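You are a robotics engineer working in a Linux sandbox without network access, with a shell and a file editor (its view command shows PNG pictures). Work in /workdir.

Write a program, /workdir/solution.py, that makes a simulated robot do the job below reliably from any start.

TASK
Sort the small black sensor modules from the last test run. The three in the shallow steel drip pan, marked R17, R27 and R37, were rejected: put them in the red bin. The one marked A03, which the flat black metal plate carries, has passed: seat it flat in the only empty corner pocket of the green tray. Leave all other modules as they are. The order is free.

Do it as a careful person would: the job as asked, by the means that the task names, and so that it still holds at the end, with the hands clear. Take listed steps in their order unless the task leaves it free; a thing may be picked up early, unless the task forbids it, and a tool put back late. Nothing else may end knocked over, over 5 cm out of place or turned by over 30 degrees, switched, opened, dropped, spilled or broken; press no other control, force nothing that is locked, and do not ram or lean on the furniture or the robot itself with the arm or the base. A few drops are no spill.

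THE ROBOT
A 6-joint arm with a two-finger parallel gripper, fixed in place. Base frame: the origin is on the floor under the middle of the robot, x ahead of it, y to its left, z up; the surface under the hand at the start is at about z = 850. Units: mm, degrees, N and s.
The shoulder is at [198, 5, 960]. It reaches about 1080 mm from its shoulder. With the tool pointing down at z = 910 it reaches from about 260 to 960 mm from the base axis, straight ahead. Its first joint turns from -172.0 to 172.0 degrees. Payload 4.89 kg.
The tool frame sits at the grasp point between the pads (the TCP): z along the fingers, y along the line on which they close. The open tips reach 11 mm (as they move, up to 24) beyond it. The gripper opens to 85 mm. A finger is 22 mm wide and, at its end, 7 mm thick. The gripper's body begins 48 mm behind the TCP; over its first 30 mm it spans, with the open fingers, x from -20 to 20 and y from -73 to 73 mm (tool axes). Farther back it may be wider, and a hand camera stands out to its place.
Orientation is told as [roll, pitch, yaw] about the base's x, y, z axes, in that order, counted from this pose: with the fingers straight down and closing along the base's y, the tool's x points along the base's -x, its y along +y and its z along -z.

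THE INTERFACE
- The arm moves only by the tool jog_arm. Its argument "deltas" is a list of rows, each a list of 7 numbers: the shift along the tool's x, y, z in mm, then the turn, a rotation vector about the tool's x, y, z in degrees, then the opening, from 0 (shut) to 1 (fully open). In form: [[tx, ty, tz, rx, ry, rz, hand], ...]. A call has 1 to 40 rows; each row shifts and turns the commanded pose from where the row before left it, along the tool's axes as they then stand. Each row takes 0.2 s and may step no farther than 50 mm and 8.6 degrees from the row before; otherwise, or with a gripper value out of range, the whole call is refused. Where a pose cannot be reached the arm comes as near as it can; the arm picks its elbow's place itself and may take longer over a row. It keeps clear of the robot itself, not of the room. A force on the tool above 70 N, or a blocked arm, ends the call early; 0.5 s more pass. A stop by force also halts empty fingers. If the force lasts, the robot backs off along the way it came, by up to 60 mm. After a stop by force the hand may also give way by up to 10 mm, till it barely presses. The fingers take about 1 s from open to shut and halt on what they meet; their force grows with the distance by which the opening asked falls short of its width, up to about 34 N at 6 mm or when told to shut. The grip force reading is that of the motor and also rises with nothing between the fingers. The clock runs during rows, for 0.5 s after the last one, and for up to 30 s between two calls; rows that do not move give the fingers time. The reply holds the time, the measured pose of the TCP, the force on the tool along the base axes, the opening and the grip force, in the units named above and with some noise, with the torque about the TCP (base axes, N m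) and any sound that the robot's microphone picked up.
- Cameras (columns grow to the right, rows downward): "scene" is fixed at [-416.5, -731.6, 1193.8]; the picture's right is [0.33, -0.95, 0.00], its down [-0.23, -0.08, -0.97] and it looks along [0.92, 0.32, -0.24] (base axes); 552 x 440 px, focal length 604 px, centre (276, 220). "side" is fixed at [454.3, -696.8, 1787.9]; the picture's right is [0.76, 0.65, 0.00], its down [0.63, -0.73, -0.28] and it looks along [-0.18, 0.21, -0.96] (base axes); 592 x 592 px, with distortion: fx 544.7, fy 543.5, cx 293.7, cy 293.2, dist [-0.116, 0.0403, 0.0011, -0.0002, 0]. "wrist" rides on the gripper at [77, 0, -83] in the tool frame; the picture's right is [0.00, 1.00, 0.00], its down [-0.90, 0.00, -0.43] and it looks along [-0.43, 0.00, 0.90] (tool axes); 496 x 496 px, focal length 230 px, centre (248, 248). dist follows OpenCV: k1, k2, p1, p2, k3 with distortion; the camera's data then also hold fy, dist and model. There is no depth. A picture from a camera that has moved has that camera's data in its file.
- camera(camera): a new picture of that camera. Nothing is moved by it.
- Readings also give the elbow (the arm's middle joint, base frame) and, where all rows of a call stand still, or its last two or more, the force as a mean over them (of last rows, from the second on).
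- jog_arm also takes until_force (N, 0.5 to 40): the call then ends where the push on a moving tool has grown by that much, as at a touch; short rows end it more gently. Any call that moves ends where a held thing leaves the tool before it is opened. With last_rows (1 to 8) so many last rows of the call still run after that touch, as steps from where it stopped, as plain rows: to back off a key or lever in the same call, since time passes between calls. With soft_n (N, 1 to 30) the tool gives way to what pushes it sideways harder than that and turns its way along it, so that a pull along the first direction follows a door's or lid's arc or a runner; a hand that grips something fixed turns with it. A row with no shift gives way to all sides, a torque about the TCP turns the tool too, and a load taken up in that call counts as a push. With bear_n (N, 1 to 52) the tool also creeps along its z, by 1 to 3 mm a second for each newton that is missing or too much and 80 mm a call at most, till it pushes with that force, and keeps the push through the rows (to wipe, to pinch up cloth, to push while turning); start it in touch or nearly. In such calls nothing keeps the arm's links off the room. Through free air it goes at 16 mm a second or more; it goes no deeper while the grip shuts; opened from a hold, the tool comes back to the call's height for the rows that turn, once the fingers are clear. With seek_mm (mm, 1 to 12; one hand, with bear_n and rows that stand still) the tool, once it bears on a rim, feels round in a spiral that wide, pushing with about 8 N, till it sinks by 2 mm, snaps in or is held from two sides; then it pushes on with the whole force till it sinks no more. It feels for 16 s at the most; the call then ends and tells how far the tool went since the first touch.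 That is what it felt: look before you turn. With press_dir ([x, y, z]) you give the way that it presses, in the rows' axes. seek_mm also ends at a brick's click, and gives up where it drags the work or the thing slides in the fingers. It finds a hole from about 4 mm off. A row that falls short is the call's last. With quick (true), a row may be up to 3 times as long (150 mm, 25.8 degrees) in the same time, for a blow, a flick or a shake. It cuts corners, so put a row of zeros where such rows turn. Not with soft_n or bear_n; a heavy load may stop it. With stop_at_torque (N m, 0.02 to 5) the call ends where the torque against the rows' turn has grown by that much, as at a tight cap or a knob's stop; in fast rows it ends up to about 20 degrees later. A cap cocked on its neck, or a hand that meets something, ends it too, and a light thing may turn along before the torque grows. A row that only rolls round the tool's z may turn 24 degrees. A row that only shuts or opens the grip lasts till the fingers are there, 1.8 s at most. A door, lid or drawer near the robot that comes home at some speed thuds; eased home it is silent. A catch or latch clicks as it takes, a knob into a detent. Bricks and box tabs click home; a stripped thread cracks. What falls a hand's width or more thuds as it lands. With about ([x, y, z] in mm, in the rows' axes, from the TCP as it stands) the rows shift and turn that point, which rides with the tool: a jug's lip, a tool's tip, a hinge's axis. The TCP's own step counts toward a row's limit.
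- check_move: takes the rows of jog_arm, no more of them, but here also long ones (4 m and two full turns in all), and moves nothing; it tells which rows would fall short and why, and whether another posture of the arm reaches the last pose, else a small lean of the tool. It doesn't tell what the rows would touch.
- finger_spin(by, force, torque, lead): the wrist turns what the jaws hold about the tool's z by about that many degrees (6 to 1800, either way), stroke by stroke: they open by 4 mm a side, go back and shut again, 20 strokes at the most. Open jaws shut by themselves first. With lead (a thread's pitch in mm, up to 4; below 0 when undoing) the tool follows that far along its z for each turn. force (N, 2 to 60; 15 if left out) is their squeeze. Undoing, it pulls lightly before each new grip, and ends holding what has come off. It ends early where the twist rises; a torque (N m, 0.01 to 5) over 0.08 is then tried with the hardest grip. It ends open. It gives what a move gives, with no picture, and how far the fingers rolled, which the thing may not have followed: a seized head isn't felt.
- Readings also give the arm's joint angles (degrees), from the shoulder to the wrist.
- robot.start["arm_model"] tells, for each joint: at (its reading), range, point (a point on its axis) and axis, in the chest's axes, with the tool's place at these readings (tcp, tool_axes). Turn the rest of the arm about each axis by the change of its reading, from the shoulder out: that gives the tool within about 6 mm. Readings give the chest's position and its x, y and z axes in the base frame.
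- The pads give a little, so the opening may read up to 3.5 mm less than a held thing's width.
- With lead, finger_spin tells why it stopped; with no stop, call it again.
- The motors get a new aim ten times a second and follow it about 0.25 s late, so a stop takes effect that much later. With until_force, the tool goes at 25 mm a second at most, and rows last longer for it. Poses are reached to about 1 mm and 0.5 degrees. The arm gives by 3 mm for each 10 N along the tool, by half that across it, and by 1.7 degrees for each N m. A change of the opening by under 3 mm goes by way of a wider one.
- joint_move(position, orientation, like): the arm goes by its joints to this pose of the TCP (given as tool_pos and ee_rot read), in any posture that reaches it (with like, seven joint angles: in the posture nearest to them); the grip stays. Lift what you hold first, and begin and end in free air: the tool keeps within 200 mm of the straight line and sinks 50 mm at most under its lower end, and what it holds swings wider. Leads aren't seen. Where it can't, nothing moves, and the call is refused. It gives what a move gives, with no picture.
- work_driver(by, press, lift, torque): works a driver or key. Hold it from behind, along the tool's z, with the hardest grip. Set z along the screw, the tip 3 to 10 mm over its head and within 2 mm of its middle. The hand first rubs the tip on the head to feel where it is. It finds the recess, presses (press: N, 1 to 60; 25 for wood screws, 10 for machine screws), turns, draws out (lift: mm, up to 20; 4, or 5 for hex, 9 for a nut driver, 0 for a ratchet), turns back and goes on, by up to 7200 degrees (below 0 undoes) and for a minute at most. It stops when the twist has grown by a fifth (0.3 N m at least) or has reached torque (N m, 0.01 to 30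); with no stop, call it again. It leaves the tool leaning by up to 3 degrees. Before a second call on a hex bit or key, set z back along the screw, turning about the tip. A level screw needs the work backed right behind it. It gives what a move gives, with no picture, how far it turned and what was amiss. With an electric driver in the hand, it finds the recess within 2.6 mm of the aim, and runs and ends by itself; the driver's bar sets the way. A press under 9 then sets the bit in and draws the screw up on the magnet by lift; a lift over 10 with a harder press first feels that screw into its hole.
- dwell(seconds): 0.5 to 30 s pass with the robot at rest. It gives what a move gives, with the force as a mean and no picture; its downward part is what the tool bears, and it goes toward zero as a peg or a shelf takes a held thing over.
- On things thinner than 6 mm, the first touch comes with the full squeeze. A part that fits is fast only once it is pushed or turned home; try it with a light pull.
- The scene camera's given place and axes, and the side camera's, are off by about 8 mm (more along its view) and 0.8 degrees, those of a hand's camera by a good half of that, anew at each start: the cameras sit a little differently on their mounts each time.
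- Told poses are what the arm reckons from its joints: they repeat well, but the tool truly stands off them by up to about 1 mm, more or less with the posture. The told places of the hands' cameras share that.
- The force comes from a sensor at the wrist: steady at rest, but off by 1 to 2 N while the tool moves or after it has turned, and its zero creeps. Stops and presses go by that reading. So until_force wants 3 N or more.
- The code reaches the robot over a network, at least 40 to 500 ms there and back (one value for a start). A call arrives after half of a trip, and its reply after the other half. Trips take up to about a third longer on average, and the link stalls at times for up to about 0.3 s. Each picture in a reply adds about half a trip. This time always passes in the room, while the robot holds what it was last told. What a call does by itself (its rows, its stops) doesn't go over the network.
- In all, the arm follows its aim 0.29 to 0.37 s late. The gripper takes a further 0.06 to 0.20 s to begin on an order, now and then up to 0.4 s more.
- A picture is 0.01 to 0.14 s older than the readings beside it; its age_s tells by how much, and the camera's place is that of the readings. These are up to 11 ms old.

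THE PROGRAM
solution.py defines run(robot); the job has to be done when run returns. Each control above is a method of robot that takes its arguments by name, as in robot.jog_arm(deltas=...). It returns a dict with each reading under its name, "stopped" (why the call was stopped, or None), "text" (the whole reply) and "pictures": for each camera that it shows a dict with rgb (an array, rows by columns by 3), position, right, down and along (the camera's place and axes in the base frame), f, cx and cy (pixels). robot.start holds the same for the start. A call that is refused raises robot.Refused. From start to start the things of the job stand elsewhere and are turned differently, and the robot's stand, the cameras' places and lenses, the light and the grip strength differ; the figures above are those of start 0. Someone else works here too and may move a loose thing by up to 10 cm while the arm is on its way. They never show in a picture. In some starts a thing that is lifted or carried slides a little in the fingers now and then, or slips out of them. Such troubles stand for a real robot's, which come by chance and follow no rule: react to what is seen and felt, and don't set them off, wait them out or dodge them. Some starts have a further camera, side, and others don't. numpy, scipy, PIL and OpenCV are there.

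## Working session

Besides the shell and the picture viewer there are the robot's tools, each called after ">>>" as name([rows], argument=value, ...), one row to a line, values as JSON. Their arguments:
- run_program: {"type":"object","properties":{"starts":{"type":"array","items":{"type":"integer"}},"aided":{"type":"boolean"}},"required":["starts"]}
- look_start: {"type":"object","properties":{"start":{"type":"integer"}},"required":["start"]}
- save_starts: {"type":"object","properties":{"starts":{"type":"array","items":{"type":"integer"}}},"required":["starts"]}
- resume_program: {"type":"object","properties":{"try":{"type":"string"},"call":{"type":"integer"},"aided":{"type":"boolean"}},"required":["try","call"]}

Start 0 reads:
clock: 0.0
tool_pos: [212.5, -518.2, 1172.9]
ee_rot: [0.0, 0.1, 0.0]
force: [0.0, 0.0, 0.0]
torque: [0.0, 0.0, 0.0]
opening: 85.3
grip_force: 0.0
joint angles: [-87.9, 4.4, 0.0, 81.0, 85.5, 90.1, -87.9]
elbow: [68.2, -32.0, 1383.9]
chest position: [0.1, -0.0, 960.1]
chest axes: [[1.0, 0.0002, 0.0], [-0.0002, 1.0, 0.0], [0.0, 0.0, 1.0]]
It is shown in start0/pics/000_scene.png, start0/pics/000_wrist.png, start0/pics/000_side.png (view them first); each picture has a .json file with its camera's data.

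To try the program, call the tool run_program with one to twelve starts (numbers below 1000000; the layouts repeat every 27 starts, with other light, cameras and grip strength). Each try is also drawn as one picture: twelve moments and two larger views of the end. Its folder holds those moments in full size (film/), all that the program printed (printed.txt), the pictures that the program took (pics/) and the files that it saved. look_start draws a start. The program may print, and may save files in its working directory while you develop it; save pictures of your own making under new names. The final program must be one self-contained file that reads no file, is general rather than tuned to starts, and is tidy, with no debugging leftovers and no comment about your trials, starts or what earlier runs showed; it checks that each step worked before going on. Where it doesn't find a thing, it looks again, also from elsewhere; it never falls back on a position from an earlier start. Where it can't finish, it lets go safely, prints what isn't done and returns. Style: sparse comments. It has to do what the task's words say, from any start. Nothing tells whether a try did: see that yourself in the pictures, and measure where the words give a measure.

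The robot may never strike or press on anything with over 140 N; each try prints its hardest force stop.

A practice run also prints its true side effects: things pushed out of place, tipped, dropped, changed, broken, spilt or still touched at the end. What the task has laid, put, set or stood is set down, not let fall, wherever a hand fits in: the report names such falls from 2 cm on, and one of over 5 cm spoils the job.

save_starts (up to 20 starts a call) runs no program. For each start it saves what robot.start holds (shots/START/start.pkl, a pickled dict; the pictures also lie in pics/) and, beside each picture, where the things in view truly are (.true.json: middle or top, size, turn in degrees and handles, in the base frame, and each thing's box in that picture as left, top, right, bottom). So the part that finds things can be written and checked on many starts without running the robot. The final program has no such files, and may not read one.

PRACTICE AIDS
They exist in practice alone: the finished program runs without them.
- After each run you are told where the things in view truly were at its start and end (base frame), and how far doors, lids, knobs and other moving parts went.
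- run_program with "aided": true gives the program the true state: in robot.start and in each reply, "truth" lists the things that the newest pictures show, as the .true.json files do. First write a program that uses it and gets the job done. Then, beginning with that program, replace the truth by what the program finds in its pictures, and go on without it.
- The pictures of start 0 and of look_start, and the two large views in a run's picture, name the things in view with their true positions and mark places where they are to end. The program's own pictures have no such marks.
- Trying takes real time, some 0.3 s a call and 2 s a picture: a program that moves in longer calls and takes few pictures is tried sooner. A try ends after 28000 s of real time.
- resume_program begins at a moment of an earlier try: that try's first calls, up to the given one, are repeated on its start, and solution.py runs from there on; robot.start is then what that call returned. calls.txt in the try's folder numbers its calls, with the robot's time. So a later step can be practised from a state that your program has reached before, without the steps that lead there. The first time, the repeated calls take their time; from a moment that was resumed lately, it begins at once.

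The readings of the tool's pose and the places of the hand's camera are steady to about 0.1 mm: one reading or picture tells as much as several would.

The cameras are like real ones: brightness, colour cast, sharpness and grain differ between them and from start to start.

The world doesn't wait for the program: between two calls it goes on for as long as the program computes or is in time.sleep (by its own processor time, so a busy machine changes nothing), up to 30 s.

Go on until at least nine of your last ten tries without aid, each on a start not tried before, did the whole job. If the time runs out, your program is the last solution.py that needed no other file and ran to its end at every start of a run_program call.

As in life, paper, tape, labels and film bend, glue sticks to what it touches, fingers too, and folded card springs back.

```bash
cd /workdir; ls -laR . | head -50; cat start0/pics/*.json; nproc; free -g; python -c "import cv2, scipy, numpy, PIL; print(cv2.__version__, scipy.__version__, numpy.__version__, PIL.__version__)"; pip list 2>/dev/null
```

```text
.:
total 16
drwxr-xr-x  4 agent agent 4096 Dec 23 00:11 .
drwxr-xr-x 22 root  root  4096 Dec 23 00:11 ..
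drwxr-xr-x  2 agent agent 4096 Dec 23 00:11 pics
drwxr-xr-x  3 agent agent 4096 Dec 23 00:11 start0

./pics:
total 8
drwxr-xr-x 2 agent agent 4096 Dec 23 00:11 .
drwxr-xr-x 4 agent agent 4096 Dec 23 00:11 ..

./start0:
total 12
drwxr-xr-x 3 agent agent 4096 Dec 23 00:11 .
drwxr-xr-x 4 agent agent 4096 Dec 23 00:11 ..
drwxr-xr-x 2 agent agent 4096 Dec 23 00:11 pics

./start0/pics:
total 1144
drwxr-xr-x 2 agent agent   4096 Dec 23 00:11 .
drwxr-xr-x 3 agent agent   4096 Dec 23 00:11 ..
-rw-r--r-- 1 agent agent    195 Jan  1  1970 000_scene.json
-rw-r--r-- 1 agent agent 360349 Jan  1  1970 000_scene.png
-rw-r--r-- 1 agent agent    272 Jan  1  1970 000_side.json
-rw-r--r-- 1 agent agent 478675 Jan  1  1970 000_side.png
-rw-r--r-- 1 agent agent    194 Jan  1  1970 000_wrist.json
-rw-r--r-- 1 agent agent 310580 Jan  1  1970 000_wrist.png
{"position": [-416.5, -731.6, 1193.8], "right": [0.3267, -0.9451, 0.0], "down": [-0.2297, -0.0794, -0.97], "along": [0.9168, 0.3169, -0.243], "f": 604.4, "cx": 276.0, "cy": 220.0, "age_s": 0.069}{"position": [454.3, -696.8, 1787.9], "right": [0.7574, 0.653, 0.0], "down": [0.627, -0.7273, -0.2791], "along": [-0.1822, 0.2114, -0.9603], "f": 544.7, "cx": 293.7, "cy": 293.2, "fy": 543.5, "dist": [-0.116, 0.0403, 0.0011, -0.0002, 0], "model": "radial", "age_s": 0.082}{"position": [136.4, -518.7, 1255.9], "right": [-0.0009, 1.0, -0.0009], "down": [0.9033, 0.0011, 0.429], "along": [0.429, -0.0004, -0.9033], "f": 230.1, "cx": 248.0, "cy": 248.0, "age_s": 0.083}2
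               total        used        free      shared  buff/cache   available
Mem:               3           0           3           0           0           3
Swap:              0           0           0
4.12.0 1.16.1 2.3.5 12.3.0
```

View /workdir/start0/pics/000_scene.png

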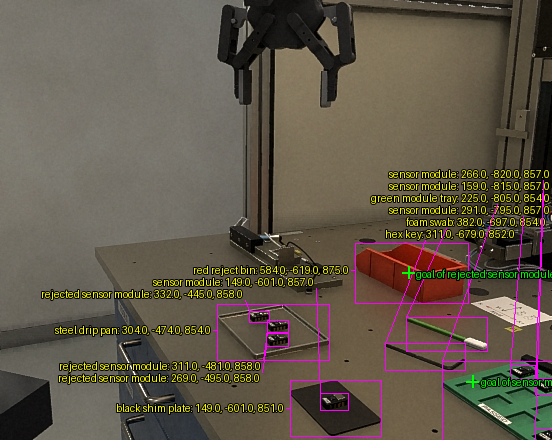

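View /workdir/start0/pics/000_wrist.png

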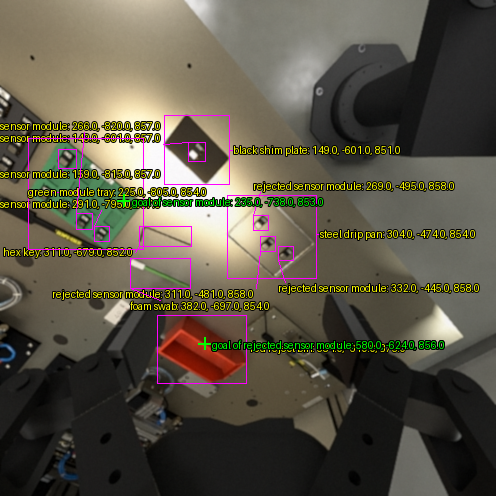

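View /workdir/start0/pics/000_side.png

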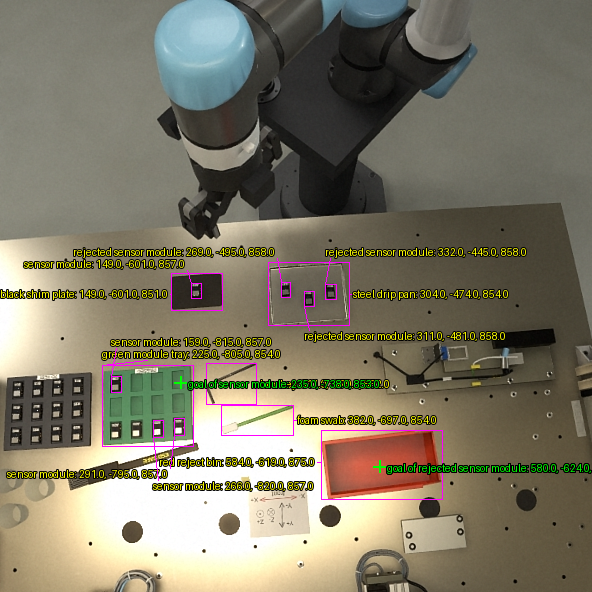

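>>> save_starts(starts=[0,1,2,3,4,5,6,7,8,9,10,11,12,13,14,15,16,17,18,19])

```text
shots/0: start.pkl, pics/000_scene.true.json, pics/000_wrist.true.json, pics/000_side.true.json
shots/1: start.pkl, pics/000_scene.true.json, pics/000_wrist.true.json, pics/000_side.true.json
shots/2: start.pkl, pics/000_scene.true.json, pics/000_wrist.true.json, pics/000_side.true.json
shots/3: start.pkl, pics/000_scene.true.json, pics/000_wrist.true.json, pics/000_side.true.json
shots/4: start.pkl, pics/000_scene.true.json, pics/000_wrist.true.json, pics/000_side.true.json
shots/5: start.pkl, pics/000_scene.true.json, pics/000_wrist.true.json, pics/000_side.true.json
shots/6: start.pkl, pics/000_scene.true.json, pics/000_wrist.true.json, pics/000_side.true.json
shots/7: start.pkl, pics/000_scene.true.json, pics/000_wrist.true.json, pics/000_side.true.json
shots/8: start.pkl, pics/000_scene.true.json, pics/000_wrist.true.json, pics/000_side.true.json
shots/9: start.pkl, pics/000_scene.true.json, pics/000_wrist.true.json, pics/000_side.true.json
shots/10: start.pkl, pics/000_scene.true.json, pics/000_wrist.true.json, pics/000_side.true.json
shots/11: start.pkl, pics/000_scene.true.json, pics/000_wrist.true.json, pics/000_side.true.json
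shots/12: start.pkl, pics/000_scene.true.json, pics/000_wrist.true.json, pics/000_side.true.json
shots/13: start.pkl, pics/000_scene.true.json, pics/000_wrist.true.json, pics/000_side.true.json
shots/14: start.pkl, pics/000_scene.true.json, pics/000_wrist.true.json, pics/000_side.true.json
shots/15: start.pkl, pics/000_scene.true.json, pics/000_wrist.true.json, pics/000_side.true.json
shots/16: start.pkl, pics/000_scene.true.json, pics/000_wrist.true.json, pics/000_side.true.json
shots/17: start.pkl, pics/000_scene.true.json, pics/000_wrist.true.json, pics/000_side.true.json
shots/18: start.pkl, pics/000_scene.true.json, pics/000_wrist.true.json, pics/000_side.true.json
shots/19: start.pkl, pics/000_scene.true.json, pics/000_wrist.true.json, pics/000_side.true.json
```

```bash
cd /workdir; ls -R shots | head -30; cat shots/0/pics/*wrist*.true.json; echo; python -c "
import pickle
s=pickle.load(open('shots/0/start.pkl','rb'))
for k,v in s.items():
    if k!='pictures': print(k,v)
for k,v in s['pictures'].items(): print(k,{a:b for a,b in v.items() if a!='rgb'})
"
```

```text
shots:
0
1
10
11
12
13
14
15
16
17
18
19
2
3
4
5
6
7
8
9

shots/0:
pics
start.pkl

shots/0/pics:
000_scene.json
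000_scene.png
000_scene.true.json
{"time_s": 0.0, "things": [{"name": "rejected sensor module", "centre": [332.0, -445.0, 858.0], "size": [15.0, 26.0, 9.0], "yaw": -135.0, "tilt": 0, "foot_top_z": [854.0, 863.0], "box": [278, 246, 293, 260]}, {"name": "red reject bin", "centre": [584.0, -619.0, 875.0], "size": [185.0, 84.0, 50.0], "yaw": 47.0, "tilt": 0, "foot_top_z": [850.0, 900.0], "box": [157, 315, 246, 383]}, {"name": "rejected sensor module", "centre": [311.0, -481.0, 858.0], "size": [15.0, 26.0, 9.0], "yaw": -135.0, "tilt": 0, "foot_top_z": [854.0, 863.0], "box": [260, 236, 275, 251]}, {"name": "rejected sensor module", "centre": [269.0, -495.0, 858.0], "size": [15.0, 26.0, 9.0], "yaw": -135.0, "tilt": 0, "foot_top_z": [854.0, 863.0], "box": [253, 215, 268, 230]}, {"name": "sensor module", "centre": [149.0, -601.0, 857.0], "size": [15.0, 26.0, 9.0], "yaw": -135.0, "tilt": 0, "foot_top_z": [853.0, 862.0], "box": [188, 142, 205, 161]}, {"name": "green tray front left pocket", "top": [235.0, -738.0, 853.0], "size": [20.0, 30.0], "yaw": -135.0}, {"name": "steel drip pan", "centre": [304.0, -474.0, 854.0], "size": [136.0, 108.0, 8.0], "yaw": -135.0, "tilt": 0, "foot_top_z": [850.0, 858.0], "box": [227, 195, 316, 278]}, {"name": "black shim plate", "centre": [149.0, -601.0, 851.0], "size": [92.0, 62.0, 3.0], "yaw": -135.0, "tilt": 0, "foot_top_z": [850.0, 853.0], "box": [164, 115, 229, 184]}, {"name": "hex key", "centre": [311.0, -679.0, 852.0], "size": [95.0, 36.0, 4.0], "yaw": -115.0, "tilt": 0, "foot_top_z": [850.0, 854.0], "handles": [[301.0, -664.0, 852.0]], "box": [139, 226, 191, 246]}, {"name": "foam swab", "centre": [382.0, -697.0, 854.0], "size": [126.0, 14.0, 8.0], "yaw": -120.0, "tilt": 1, "foot_top_z": [849.0, 858.0], "box": [130, 258, 190, 288]}, {"name": "sensor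 module", "centre": [291.0, -795.0, 857.0], "size": [15.0, 26.0, 9.0], "yaw": -135.0, "tilt": 0, "foot_top_z": [853.0, 862.0], "box": [94, 226, 109, 241]}, {"name": "green module tray", "centre": [225.0, -805.0, 854.0], "size": [152.0, 126.0, 7.0], "yaw": -135.0, "tilt": 0, "foot_top_z": [850.0, 857.0], "box": [28, 138, 143, 249]}, {"name": "sensor module", "centre": [159.0, -815.0, 857.0], "size": [15.0, 26.0, 9.0], "yaw": -135.0, "tilt": 0, "foot_top_z": [853.0, 862.0], "box": [58, 149, 76, 168]}, {"name": "sensor module", "centre": [266.0, -820.0, 857.0], "size": [15.0, 26.0, 9.0], "yaw": -135.0, "tilt": 0, "foot_top_z": [853.0, 862.0], "box": [76, 213, 92, 229]}]}
stopped None
text clock: 0.0
tool_pos: [212.5, -518.2, 1172.9]
ee_rot: [0.0, 0.1, 0.0]
force: [0.0, 0.0, 0.0]
torque: [0.0, 0.0, 0.0]
opening: 85.3
grip_force: 0.0
joint angles: [-87.9, 4.4, 0.0, 81.0, 85.5, 90.1, -87.9]
elbow: [68.2, -32.0, 1383.9]
chest position: [0.1, -0.0, 960.1]
chest axes: [[1.0, 0.0002, 0.0], [-0.0002, 1.0, 0.0], [0.0, 0.0, 1.0]]
clock 0.0
tool_pos [212.5, -518.2, 1172.9]
ee_rot [0.0, 0.1, 0.0]
force [0.0, 0.0, 0.0]
torque [0.0, 0.0, 0.0]
opening 85.3
grip_force 0.0
joint angles [-87.9, 4.4, 0.0, 81.0, 85.5, 90.1, -87.9]
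elbow [68.2, -32.0, 1383.9]
chest position [0.1, -0.0, 960.1]
chest axes [[1.0, 0.0002, 0.0], [-0.0002, 1.0, 0.0], [0.0, 0.0, 1.0]]
arm_model {'at': [-87.94, 4.41, 0.0, 81.03, 85.47, 90.07, -87.89], 'range': [[-170.0, 170.0], [-95.0, 112.0], [0.0, 0.0], [2.0, 164.0], [-66.0, 273.0], [-170.0, 170.0], [-175.0, 175.0]], 'point': [[60.0, 0.0, 0.0], [197.9, 5.0, 0.0], [197.9, 5.0, 0.0], [68.2, -32.4, 423.7], [82.2, -422.9, 454.9], [209.1, -418.3, 454.9], [212.6, -518.3, 355.0]], 'axis': [[0.0, 0.0, 1.0], [0.9994, 0.0359, 0.0], [0.0, 0.0, 0.0], [0.9994, 0.0359, 0.0], [-0.9994, -0.0359, 0.0], [-0.0359, 0.9994, -0.0006], [-0.0012, -0.0007, -1.0]], 'slides': [False, False, False, False, False, False, False], 'tcp': [212.4, -518.4, 212.9], 'tool_axes': [[-1.0, 0.0009, 0.0012], [0.0009, 1.0, -0.0007], [-0.0012, -0.0007, -1.0]]}
scene {'position': array([-416.5, -731.6, 1193.8]), 'right': array([ 0.3267, -0.9451,  0.    ]), 'down': array([-0.2297, -0.0794, -0.97  ]), 'along': array([ 0.9168,  0.3169, -0.243 ]), 'f': 604.4, 'cx': 276.0, 'cy': 220.0, 'age_s': 0.069}
wrist {'position': array([ 136.4, -518.7, 1255.9]), 'right': array([-9.e-04,  1.e+00, -9.e-04]), 'down': array([0.9033, 0.0011, 0.429 ]), 'along': array([ 4.290e-01, -4.000e-04, -9.033e-01]), 'f': 230.1, 'cx': 248.0, 'cy': 248.0, 'age_s': 0.083}
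side {'position': array([ 454.3, -696.8, 1787.9]), 'right': array([0.7574, 0.653 , 0.    ]), 'down': array([ 0.627 , -0.7273, -0.2791]), 'along': array([-0.1822,  0.2114, -0.9603]), 'f': 544.7, 'cx': 293.7, 'cy': 293.2, 'fy': 543.5, 'dist': array([-0.116 ,  0.0403,  0.0011, -0.0002,  0.    ]), 'model': 'radial', 'age_s': 0.082}
```

>>> save_starts(starts=[20,21,22,23,24,25,26,27,28,29,30,31,32,33,34,35,36,37,38,39])

```text
shots/20: start.pkl, pics/000_scene.true.json, pics/000_wrist.true.json, pics/000_side.true.json
shots/21: start.pkl, pics/000_scene.true.json, pics/000_wrist.true.json, pics/000_side.true.json
shots/22: start.pkl, pics/000_scene.true.json, pics/000_wrist.true.json, pics/000_side.true.json
shots/23: start.pkl, pics/000_scene.true.json, pics/000_wrist.true.json, pics/000_side.true.json
shots/24: start.pkl, pics/000_scene.true.json, pics/000_wrist.true.json, pics/000_side.true.json
shots/25: start.pkl, pics/000_scene.true.json, pics/000_wrist.true.json, pics/000_side.true.json
shots/26: start.pkl, pics/000_scene.true.json, pics/000_wrist.true.json, pics/000_side.true.json
shots/27: start.pkl, pics/000_scene.true.json, pics/000_wrist.true.json, pics/000_side.true.json
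shots/28: start.pkl, pics/000_scene.true.json, pics/000_wrist.true.json, pics/000_side.true.json
shots/29: start.pkl, pics/000_scene.true.json, pics/000_wrist.true.json, pics/000_side.true.json
shots/30: start.pkl, pics/000_scene.true.json, pics/000_wrist.true.json, pics/000_side.true.json
shots/31: start.pkl, pics/000_scene.true.json, pics/000_wrist.true.json, pics/000_side.true.json
shots/32: start.pkl, pics/000_scene.true.json, pics/000_wrist.true.json, pics/000_side.true.json
shots/33: start.pkl, pics/000_scene.true.json, pics/000_wrist.true.json, pics/000_side.true.json
shots/34: start.pkl, pics/000_scene.true.json, pics/000_wrist.true.json, pics/000_side.true.json
shots/35: start.pkl, pics/000_scene.true.json, pics/000_wrist.true.json, pics/000_side.true.json
shots/36: start.pkl, pics/000_scene.true.json, pics/000_wrist.true.json, pics/000_side.true.json
shots/37: start.pkl, pics/000_scene.true.json, pics/000_wrist.true.json, pics/000_side.true.json
shots/38: start.pkl, pics/000_scene.true.json, pics/000_wrist.true.json, pics/000_side.true.json
shots/39: start.pkl, pics/000_scene.true.json, pics/000_wrist.true.json, pics/000_side.true.json
```

```bash
cd /workdir; mkdir -p dev; cat > dev/summ.py <<'E'
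import pickle,json,glob,os,numpy as np
from PIL import Image
for i in sorted(int(x) for x in os.listdir('shots')):
    s=pickle.load(open(f'shots/{i}/start.pkl','rb'))
    T={}
    for f in glob.glob(f'shots/{i}/pics/*.true.json'):
        for t in json.load(open(f))['things']:
            T[(t['name'],tuple(t.get('centre',t.get('top'))))]=t
    w=s['pictures']['wrist']
    print(i,s['tool_pos'],s['ee_rot'],s['chest position'],list(s['pictures']),w['f'],w['rgb'].shape,w.get('dist'),s['joint angles'])
    for k,t in sorted(T.items()):
        if 'sensor module' in k[0]: continue
        print('     ',k[0],k[1],t['size'],t['yaw'])
E
python dev/summ.py | head -130
```

```text
0 [212.5, -518.2, 1172.9] [0.0, 0.1, 0.0] [0.1, -0.0, 960.1] ['scene', 'wrist', 'side'] 230.1 (496, 496, 3) None [-87.9, 4.4, 0.0, 81.0, 85.5, 90.1, -87.9]
      black shim plate (149.0, -601.0, 851.0) [92.0, 62.0, 3.0] -135.0
      foam swab (382.0, -697.0, 854.0) [126.0, 14.0, 8.0] -120.0
      green module tray (225.0, -805.0, 854.0) [152.0, 126.0, 7.0] -135.0
      green tray front left pocket (235.0, -738.0, 853.0) [20.0, 30.0] -135.0
      hex key (311.0, -679.0, 852.0) [95.0, 36.0, 4.0] -115.0
      red reject bin (584.0, -619.0, 875.0) [185.0, 84.0, 50.0] 47.0
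      steel drip pan (304.0, -474.0, 854.0) [136.0, 108.0, 8.0] -135.0
1 [111.7, -449.8, 1155.0] [0.0, 0.0, 0.0] [0.0, -0.0, 960.2] ['scene', 'wrist', 'side'] 230.1 (496, 496, 3) None [-100.7, -8.0, 0.0, 95.7, 87.7, 90.0, -100.7]
      black shim plate (219.0, -530.0, 851.0) [92.0, 62.0, 3.0] -135.0
      green tray front left pocket (306.0, -668.0, 853.0) [20.0, 30.0] -135.0
      hex key (382.0, -608.0, 852.0) [95.0, 36.0, 4.0] -115.0
      red reject bin (625.0, -642.0, 875.0) [185.0, 84.0, 50.0] 81.0
      steel drip pan (375.0, -403.0, 854.0) [136.0, 108.0, 8.0] -135.0
2 [407.7, -321.2, 1180.1] [0.0, 0.0, -0.1] [-0.2, -0.2, 960.0] ['scene', 'wrist', 'side'] 230.1 (496, 496, 3) None [-59.2, -4.9, 0.0, 89.2, 84.4, 90.0, -59.1]
      green tray front left pocket (270.0, -703.0, 853.0) [20.0, 30.0] -135.0
      red reject bin (526.0, -600.0, 875.0) [185.0, 84.0, 50.0] 128.0
      steel drip pan (339.0, -438.0, 854.0) [136.0, 108.0, 8.0] -135.0
3 [556.4, -67.8, 1179.2] [0.0, 0.0, 0.0] [0.1, -0.0, 959.9] ['scene', 'wrist', 'side'] 230.1 (496, 496, 3) None [-23.3, -1.0, 0.0, 85.7, 84.7, 90.0, -23.3]
      green tray front left pocket (341.0, -703.0, 853.0) [20.0, 30.0] -135.0
      red reject bin (912.0, -476.0, 875.0) [185.0, 84.0, 50.0] 164.0
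4 [-39.4, -558.8, 1159.3] [0.0, 0.0, 0.1] [-0.1, -0.1, 960.0] ['scene', 'wrist', 'side'] 230.1 (496, 496, 3) None [-113.8, 8.1, 0.0, 78.9, 87.0, 90.0, -113.8]
      black shim plate (113.0, -566.0, 851.0) [92.0, 62.0, 3.0] -135.0
      green module tray (190.0, -769.0, 854.0) [152.0, 126.0, 7.0] -135.0
      green tray front left pocket (200.0, -703.0, 853.0) [20.0, 30.0] -135.0
      hex key (276.0, -643.0, 852.0) [95.0, 36.0, 4.0] -115.0
      red reject bin (525.0, -625.0, 875.0) [185.0, 84.0, 50.0] -122.0
5 [294.4, -333.5, 1170.4] [0.1, 0.1, 0.2] [-0.1, -0.0, 960.0] ['scene', 'wrist', 'side'] 230.1 (496, 496, 3) None [-74.1, -14.2, 0.0, 98.2, 83.9, 90.0, -74.3]
      black shim plate (255.0, -566.0, 851.0) [92.0, 62.0, 3.0] -135.0
      green tray front left pocket (341.0, -703.0, 853.0) [20.0, 30.0] -135.0
      red reject bin (947.0, -443.0, 875.0) [185.0, 84.0, 50.0] 118.0
      steel drip pan (410.0, -438.0, 854.0) [136.0, 108.0, 8.0] -135.0
6 [-30.4, -559.9, 1113.1] [-0.1, 0.0, 0.0] [0.1, 0.1, 960.0] ['scene', 'wrist', 'side'] 230.1 (496, 496, 3) None [-112.9, 8.0, 0.0, 85.7, 93.9, 89.9, -112.9]
      black shim plate (149.0, -601.0, 851.0) [92.0, 62.0, 3.0] -135.0
      green module tray (225.0, -805.0, 854.0) [152.0, 126.0, 7.0] -135.0
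      green tray front left pocket (235.0, -738.0, 853.0) [20.0, 30.0] -135.0
      hex key (311.0, -679.0, 852.0) [95.0, 36.0, 4.0] -115.0
      red reject bin (709.0, -479.0, 875.0) [185.0, 84.0, 50.0] 7.0
      steel drip pan (304.0, -474.0, 854.0) [136.0, 108.0, 8.0] -135.0
7 [325.6, -328.0, 1120.7] [-0.1, 0.1, 0.1] [-0.0, -0.0, 960.1] ['scene', 'wrist', 'side'] 230.1 (496, 496, 3) None [-69.5, -12.4, 0.0, 104.2, 91.8, 90.1, -69.5]
      black shim plate (184.0, -495.0, 851.0) [92.0, 62.0, 3.0] -135.0
      foam swab (417.0, -591.0, 854.0) [126.0, 14.0, 8.0] -120.0
      green tray front left pocket (270.0, -632.0, 853.0) [20.0, 30.0] -135.0
      hex key (347.0, -573.0, 852.0) [95.0, 36.0, 4.0] -115.0
      red reject bin (856.0, -348.0, 875.0) [185.0, 84.0, 50.0] 168.0
      steel drip pan (339.0, -368.0, 854.0) [136.0, 108.0, 8.0] -135.0Traceback (most recent call last):
  File "/workdir/dev/summ.py", line 13, in <module>
    print('     ',k[0],k[1],t['size'],t['yaw'])
                            ~^^^^^^^^
KeyError: 'size'
```

```bash
cd /workdir; cat > dev/summ.py <<'E'
import pickle,json,glob,os,numpy as np
from PIL import Image
for i in sorted(int(x) for x in os.listdir('shots')):
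    s=pickle.load(open(f'shots/{i}/start.pkl','rb'))
    T={}
    for f in glob.glob(f'shots/{i}/pics/*.true.json'):
        for t in json.load(open(f))['things']:
            T[(t['name'],tuple(t.get('centre',t.get('top',[]))))]=t
    w=s['pictures']['wrist']
    print(i,s['tool_pos'],len(s['pictures']),w['f'],end=' ')
    for k,t in sorted(T.items()):
        if 'sensor module' in k[0] or 'hex' in k[0] or 'swab' in k[0] or k[0]=='green module tray': continue
        print('|',k[0].replace('black shim ','').replace('green tray ','').replace('red reject ','').replace('steel drip ',''),[int(x) for x in k[1]],t.get('yaw'),end='')
    print()
E
python dev/summ.py; cat > dev/mont.py <<'E'
import sys,cv2,numpy as np
def mont(files,out,cols,size=None,labels=None):
    ims=[cv2.imread(f) if isinstance(f,str) else f for f in files]
    if size: ims=[cv2.resize(i,size,interpolation=cv2.INTER_AREA if size[0]<i.shape[1] else cv2.INTER_CUBIC) for i in ims]
    ims=[i.copy() for i in ims]
    for k,i in enumerate(ims):
        if labels: cv2.putText(i,str(labels[k]),(4,16),0,.55,(0,255,255),1)
    while len(ims)%cols: ims.append(np.zeros_like(ims[0]))
    cv2.imwrite(out,np.vstack([np.hstack(ims[r:r+cols]) for r in range(0,len(ims),cols)]))
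E
cd dev; python -c "
from mont import *
mont([f'../shots/{i}/pics/000_side.png' for i in range(1,10)],'/tmp/a.png',3,None,range(1,10))
mont([f'../shots/{i}/pics/000_wrist.png' for i in range(12)],'/tmp/b.png',4,None,range(12))
"
```

```text
0 [212.5, -518.2, 1172.9] 3 230.1 | plate [149, -601, 851] -135.0| front left pocket [235, -738, 853] -135.0| bin [584, -619, 875] 47.0| pan [304, -474, 854] -135.0
1 [111.7, -449.8, 1155.0] 3 230.1 | plate [219, -530, 851] -135.0| front left pocket [306, -668, 853] -135.0| bin [625, -642, 875] 81.0| pan [375, -403, 854] -135.0
2 [407.7, -321.2, 1180.1] 3 230.1 | front left pocket [270, -703, 853] -135.0| bin [526, -600, 875] 128.0| pan [339, -438, 854] -135.0
3 [556.4, -67.8, 1179.2] 3 230.1 | front left pocket [341, -703, 853] -135.0| bin [912, -476, 875] 164.0
4 [-39.4, -558.8, 1159.3] 3 230.1 | plate [113, -566, 851] -135.0| front left pocket [200, -703, 853] -135.0| bin [525, -625, 875] -122.0
5 [294.4, -333.5, 1170.4] 3 230.1 | plate [255, -566, 851] -135.0| front left pocket [341, -703, 853] -135.0| bin [947, -443, 875] 118.0| pan [410, -438, 854] -135.0
6 [-30.4, -559.9, 1113.1] 3 230.1 | plate [149, -601, 851] -135.0| front left pocket [235, -738, 853] -135.0| bin [709, -479, 875] 7.0| pan [304, -474, 854] -135.0
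7 [325.6, -328.0, 1120.7] 3 230.1 | plate [184, -495, 851] -135.0| front left pocket [270, -632, 853] -135.0| bin [856, -348, 875] 168.0| pan [339, -368, 854] -135.0| top drawer [488, -281, 706] None
8 [422.9, -348.6, 1116.3] 3 230.1 | front left pocket [270, -774, 853] -135.0| bin [718, -551, 875] -99.0| pan [340, -509, 854] -135.0| top drawer [488, -422, 706] None
9 [353.3, -388.4, 1170.4] 3 230.1 | plate [219, -601, 851] -135.0| front left pocket [306, -738, 853] -135.0| bin [849, -440, 875] 0.0| pan [375, -474, 854] -135.0
10 [359.2, -415.3, 1185.6] 3 230.1 | plate [184, -495, 851] -135.0| front left pocket [270, -632, 853] -135.0| bin [644, -503, 875] 59.0| pan [339, -368, 854] -135.0
11 [-110.5, -768.1, 1091.3] 3 230.1 | black module tray [101, -928, 854] -135.0| blue air valve [-41, -1054, 905] None| front left pocket [235, -738, 853] -135.0| red main switch [3, -1010, 905] None| bin [755, -443, 875] 156.0
12 [397.4, -269.3, 1130.2] 3 230.1 | front left pocket [306, -738, 853] -135.0| bin [613, -762, 875] 55.0| pan [375, -474, 854] -135.0
13 [176.2, -462.0, 1125.4] 3 230.1 | plate [149, -601, 851] -135.0| front left pocket [235, -738, 853] -135.0| bin [593, -700, 875] -119.0| pan [304, -474, 854] -135.0
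14 [323.6, -346.5, 1214.4] 3 230.1 | front left pocket [270, -774, 853] -135.0| bin [696, -542, 875] -147.0| pan [339, -509, 854] -135.0
15 [99.4, -510.2, 1178.9] 3 230.1 | plate [113, -566, 851] -135.0| front left pocket [200, -703, 853] -135.0| bin [702, -450, 875] -93.0| pan [269, -438, 854] -135.0
16 [-174.5, -756.0, 1118.3] 3 230.1 | black reservoir valve [-85, -1027, 905] None| blue air valve [-41, -983, 905] None| front left pocket [235, -668, 853] -135.0| red emergency stop [-138, -1075, 925] None| red main switch [3, -939, 905] None| bin [541, -542, 875] 18.0
17 [286.2, -414.2, 1211.8] 3 230.1 | plate [184, -636, 851] -135.0| front left pocket [270, -774, 853] -135.0| bin [615, -715, 875] -105.0| pan [340, -509, 854] -135.0
18 [-95.5, -770.2, 1090.9] 3 230.1 | black reservoir valve [-14, -1027, 905] None| blue air valve [30, -983, 905] None| front left pocket [306, -668, 853] -135.0| red emergency stop [-68, -1075, 925] None| red main switch [74, -939, 905] None| bin [588, -590, 875] -35.0
19 [549.5, -333.0, 1115.6] 3 230.1 | front left pocket [270, -703, 853] -135.0| bin [610, -595, 875] 30.0| pan [339, -438, 854] -135.0
20 [420.6, -222.2, 1111.6] 3 230.1 | front left pocket [235, -668, 853] -135.0| bin [556, -665, 875] 141.0| pan [304, -403, 854] -135.0
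21 [350.4, -403.8, 1152.1] 3 230.1 | plate [219, -601, 851] -135.0| front left pocket [306, -738, 853] -135.0| bin [851, -522, 875] -177.0| pan [375, -474, 854] -135.0
22 [228.2, -431.1, 1129.1] 3 230.1 | plate [219, -530, 851] -135.0| front left pocket [306, -668, 853] -135.0| bin [851, -436, 875] 72.0| pan [375, -403, 854] -135.0
23 [-83.8, -771.4, 1091.0] 3 230.1 | black module tray [137, -893, 854] -135.0| black reservoir valve [-49, -1062, 905] None| blue air valve [-5, -1018, 905] None| front left pocket [270, -703, 853] -135.0| red main switch [38, -974, 905] None| bin [843, -481, 875] 73.0
24 [439.7, -270.6, 1161.7] 3 230.1 | front left pocket [270, -703, 853] -135.0| bin [715, -539, 875] -157.0| pan [339, -438, 854] -135.0
25 [-126.1, -765.3, 1126.3] 3 230.1 | black module tray [101, -858, 854] -135.0| black reservoir valve [-85, -1027, 905] None| blue air valve [-41, -983, 905] None| front left pocket [235, -668, 853] -135.0| red main switch [3, -939, 905] None| bin [552, -657, 875] -128.0
26 [62.7, -497.2, 1219.3] 3 230.1 | plate [255, -566, 851] -135.0| front left pocket [341, -703, 853] -135.0| bin [673, -590, 875] 6.0
27 [-169.6, -757.2, 1120.8] 3 230.1 | black module tray [101, -928, 854] -135.0| black reservoir valve [-85, -1097, 905] None| blue air valve [-41, -1054, 905] None| front left pocket [235, -738, 853] -135.0| red main switch [3, -1010, 905] None| bin [584, -619, 875] 47.0
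28 [627.2, -123.9, 1134.7] 3 230.1 | front left pocket [306, -668, 853] -135.0| bin [625, -642, 875] 81.0
29 [420.5, -463.0, 1114.6] 3 230.1 | plate [184, -566, 851] -135.0| front left pocket [270, -703, 853] -135.0| bin [526, -600, 875] 128.0| pan [339, -438, 854] -135.0
30 [218.1, -410.5, 1210.8] 3 230.1 | plate [255, -566, 851] -135.0| front left pocket [341, -703, 853] -135.0| bin [912, -477, 875] 164.0| pan [410, -438, 854] -135.0
31 [332.0, -451.4, 1126.3] 3 230.1 | plate [113, -566, 851] -135.0| front left pocket [200, -703, 853] -135.0| bin [525, -625, 875] -122.0| pan [269, -438, 854] -135.0
32 [312.6, -465.2, 1173.1] 3 230.1 | plate [255, -566, 851] -135.0| front left pocket [341, -703, 853] -135.0| bin [947, -443, 875] 118.0| pan [410, -438, 854] -135.0
33 [78.5, -458.1, 1218.5] 3 230.1 | plate [149, -601, 851] -135.0| front left pocket [235, -738, 853] -135.0| bin [709, -479, 875] 7.0| pan [304, -474, 854] -135.0
34 [477.2, -294.0, 1189.8] 3 230.1 | front left pocket [270, -632, 853] -135.0| bin [856, -348, 875] 168.0| pan [339, -368, 854] -135.0
35 [203.1, -444.0, 1203.1] 3 230.1 | plate [184, -636, 851] -135.0| front left pocket [270, -774, 853] -135.0| bin [718, -551, 875] -99.0| pan [339, -509, 854] -135.0
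36 [278.5, -384.3, 1210.8] 3 230.1 | plate [219, -601, 851] -135.0| front left pocket [306, -738, 853] -135.0| bin [849, -440, 875] 0.0| pan [375, -474, 854] -135.0
37 [440.7, -275.4, 1141.1] 3 230.1 | plate [184, -495, 851] -135.0| front left pocket [270, -632, 853] -135.0| bin [644, -503, 875] 59.0| pan [339, -368, 854] -135.0| top drawer [488, -281, 706] None
38 [437.9, -400.0, 1133.7] 3 230.1 | front left pocket [235, -738, 853] -135.0| bin [755, -443, 875] 156.0| pan [304, -474, 854] -135.0| top drawer [453, -387, 706] None
39 [-38.7, -559.1, 1156.7] 3 230.1 | plate [219, -601, 851] -135.0| front left pocket [306, -738, 853] -135.0| bin [613, -762, 875] 55.0
```

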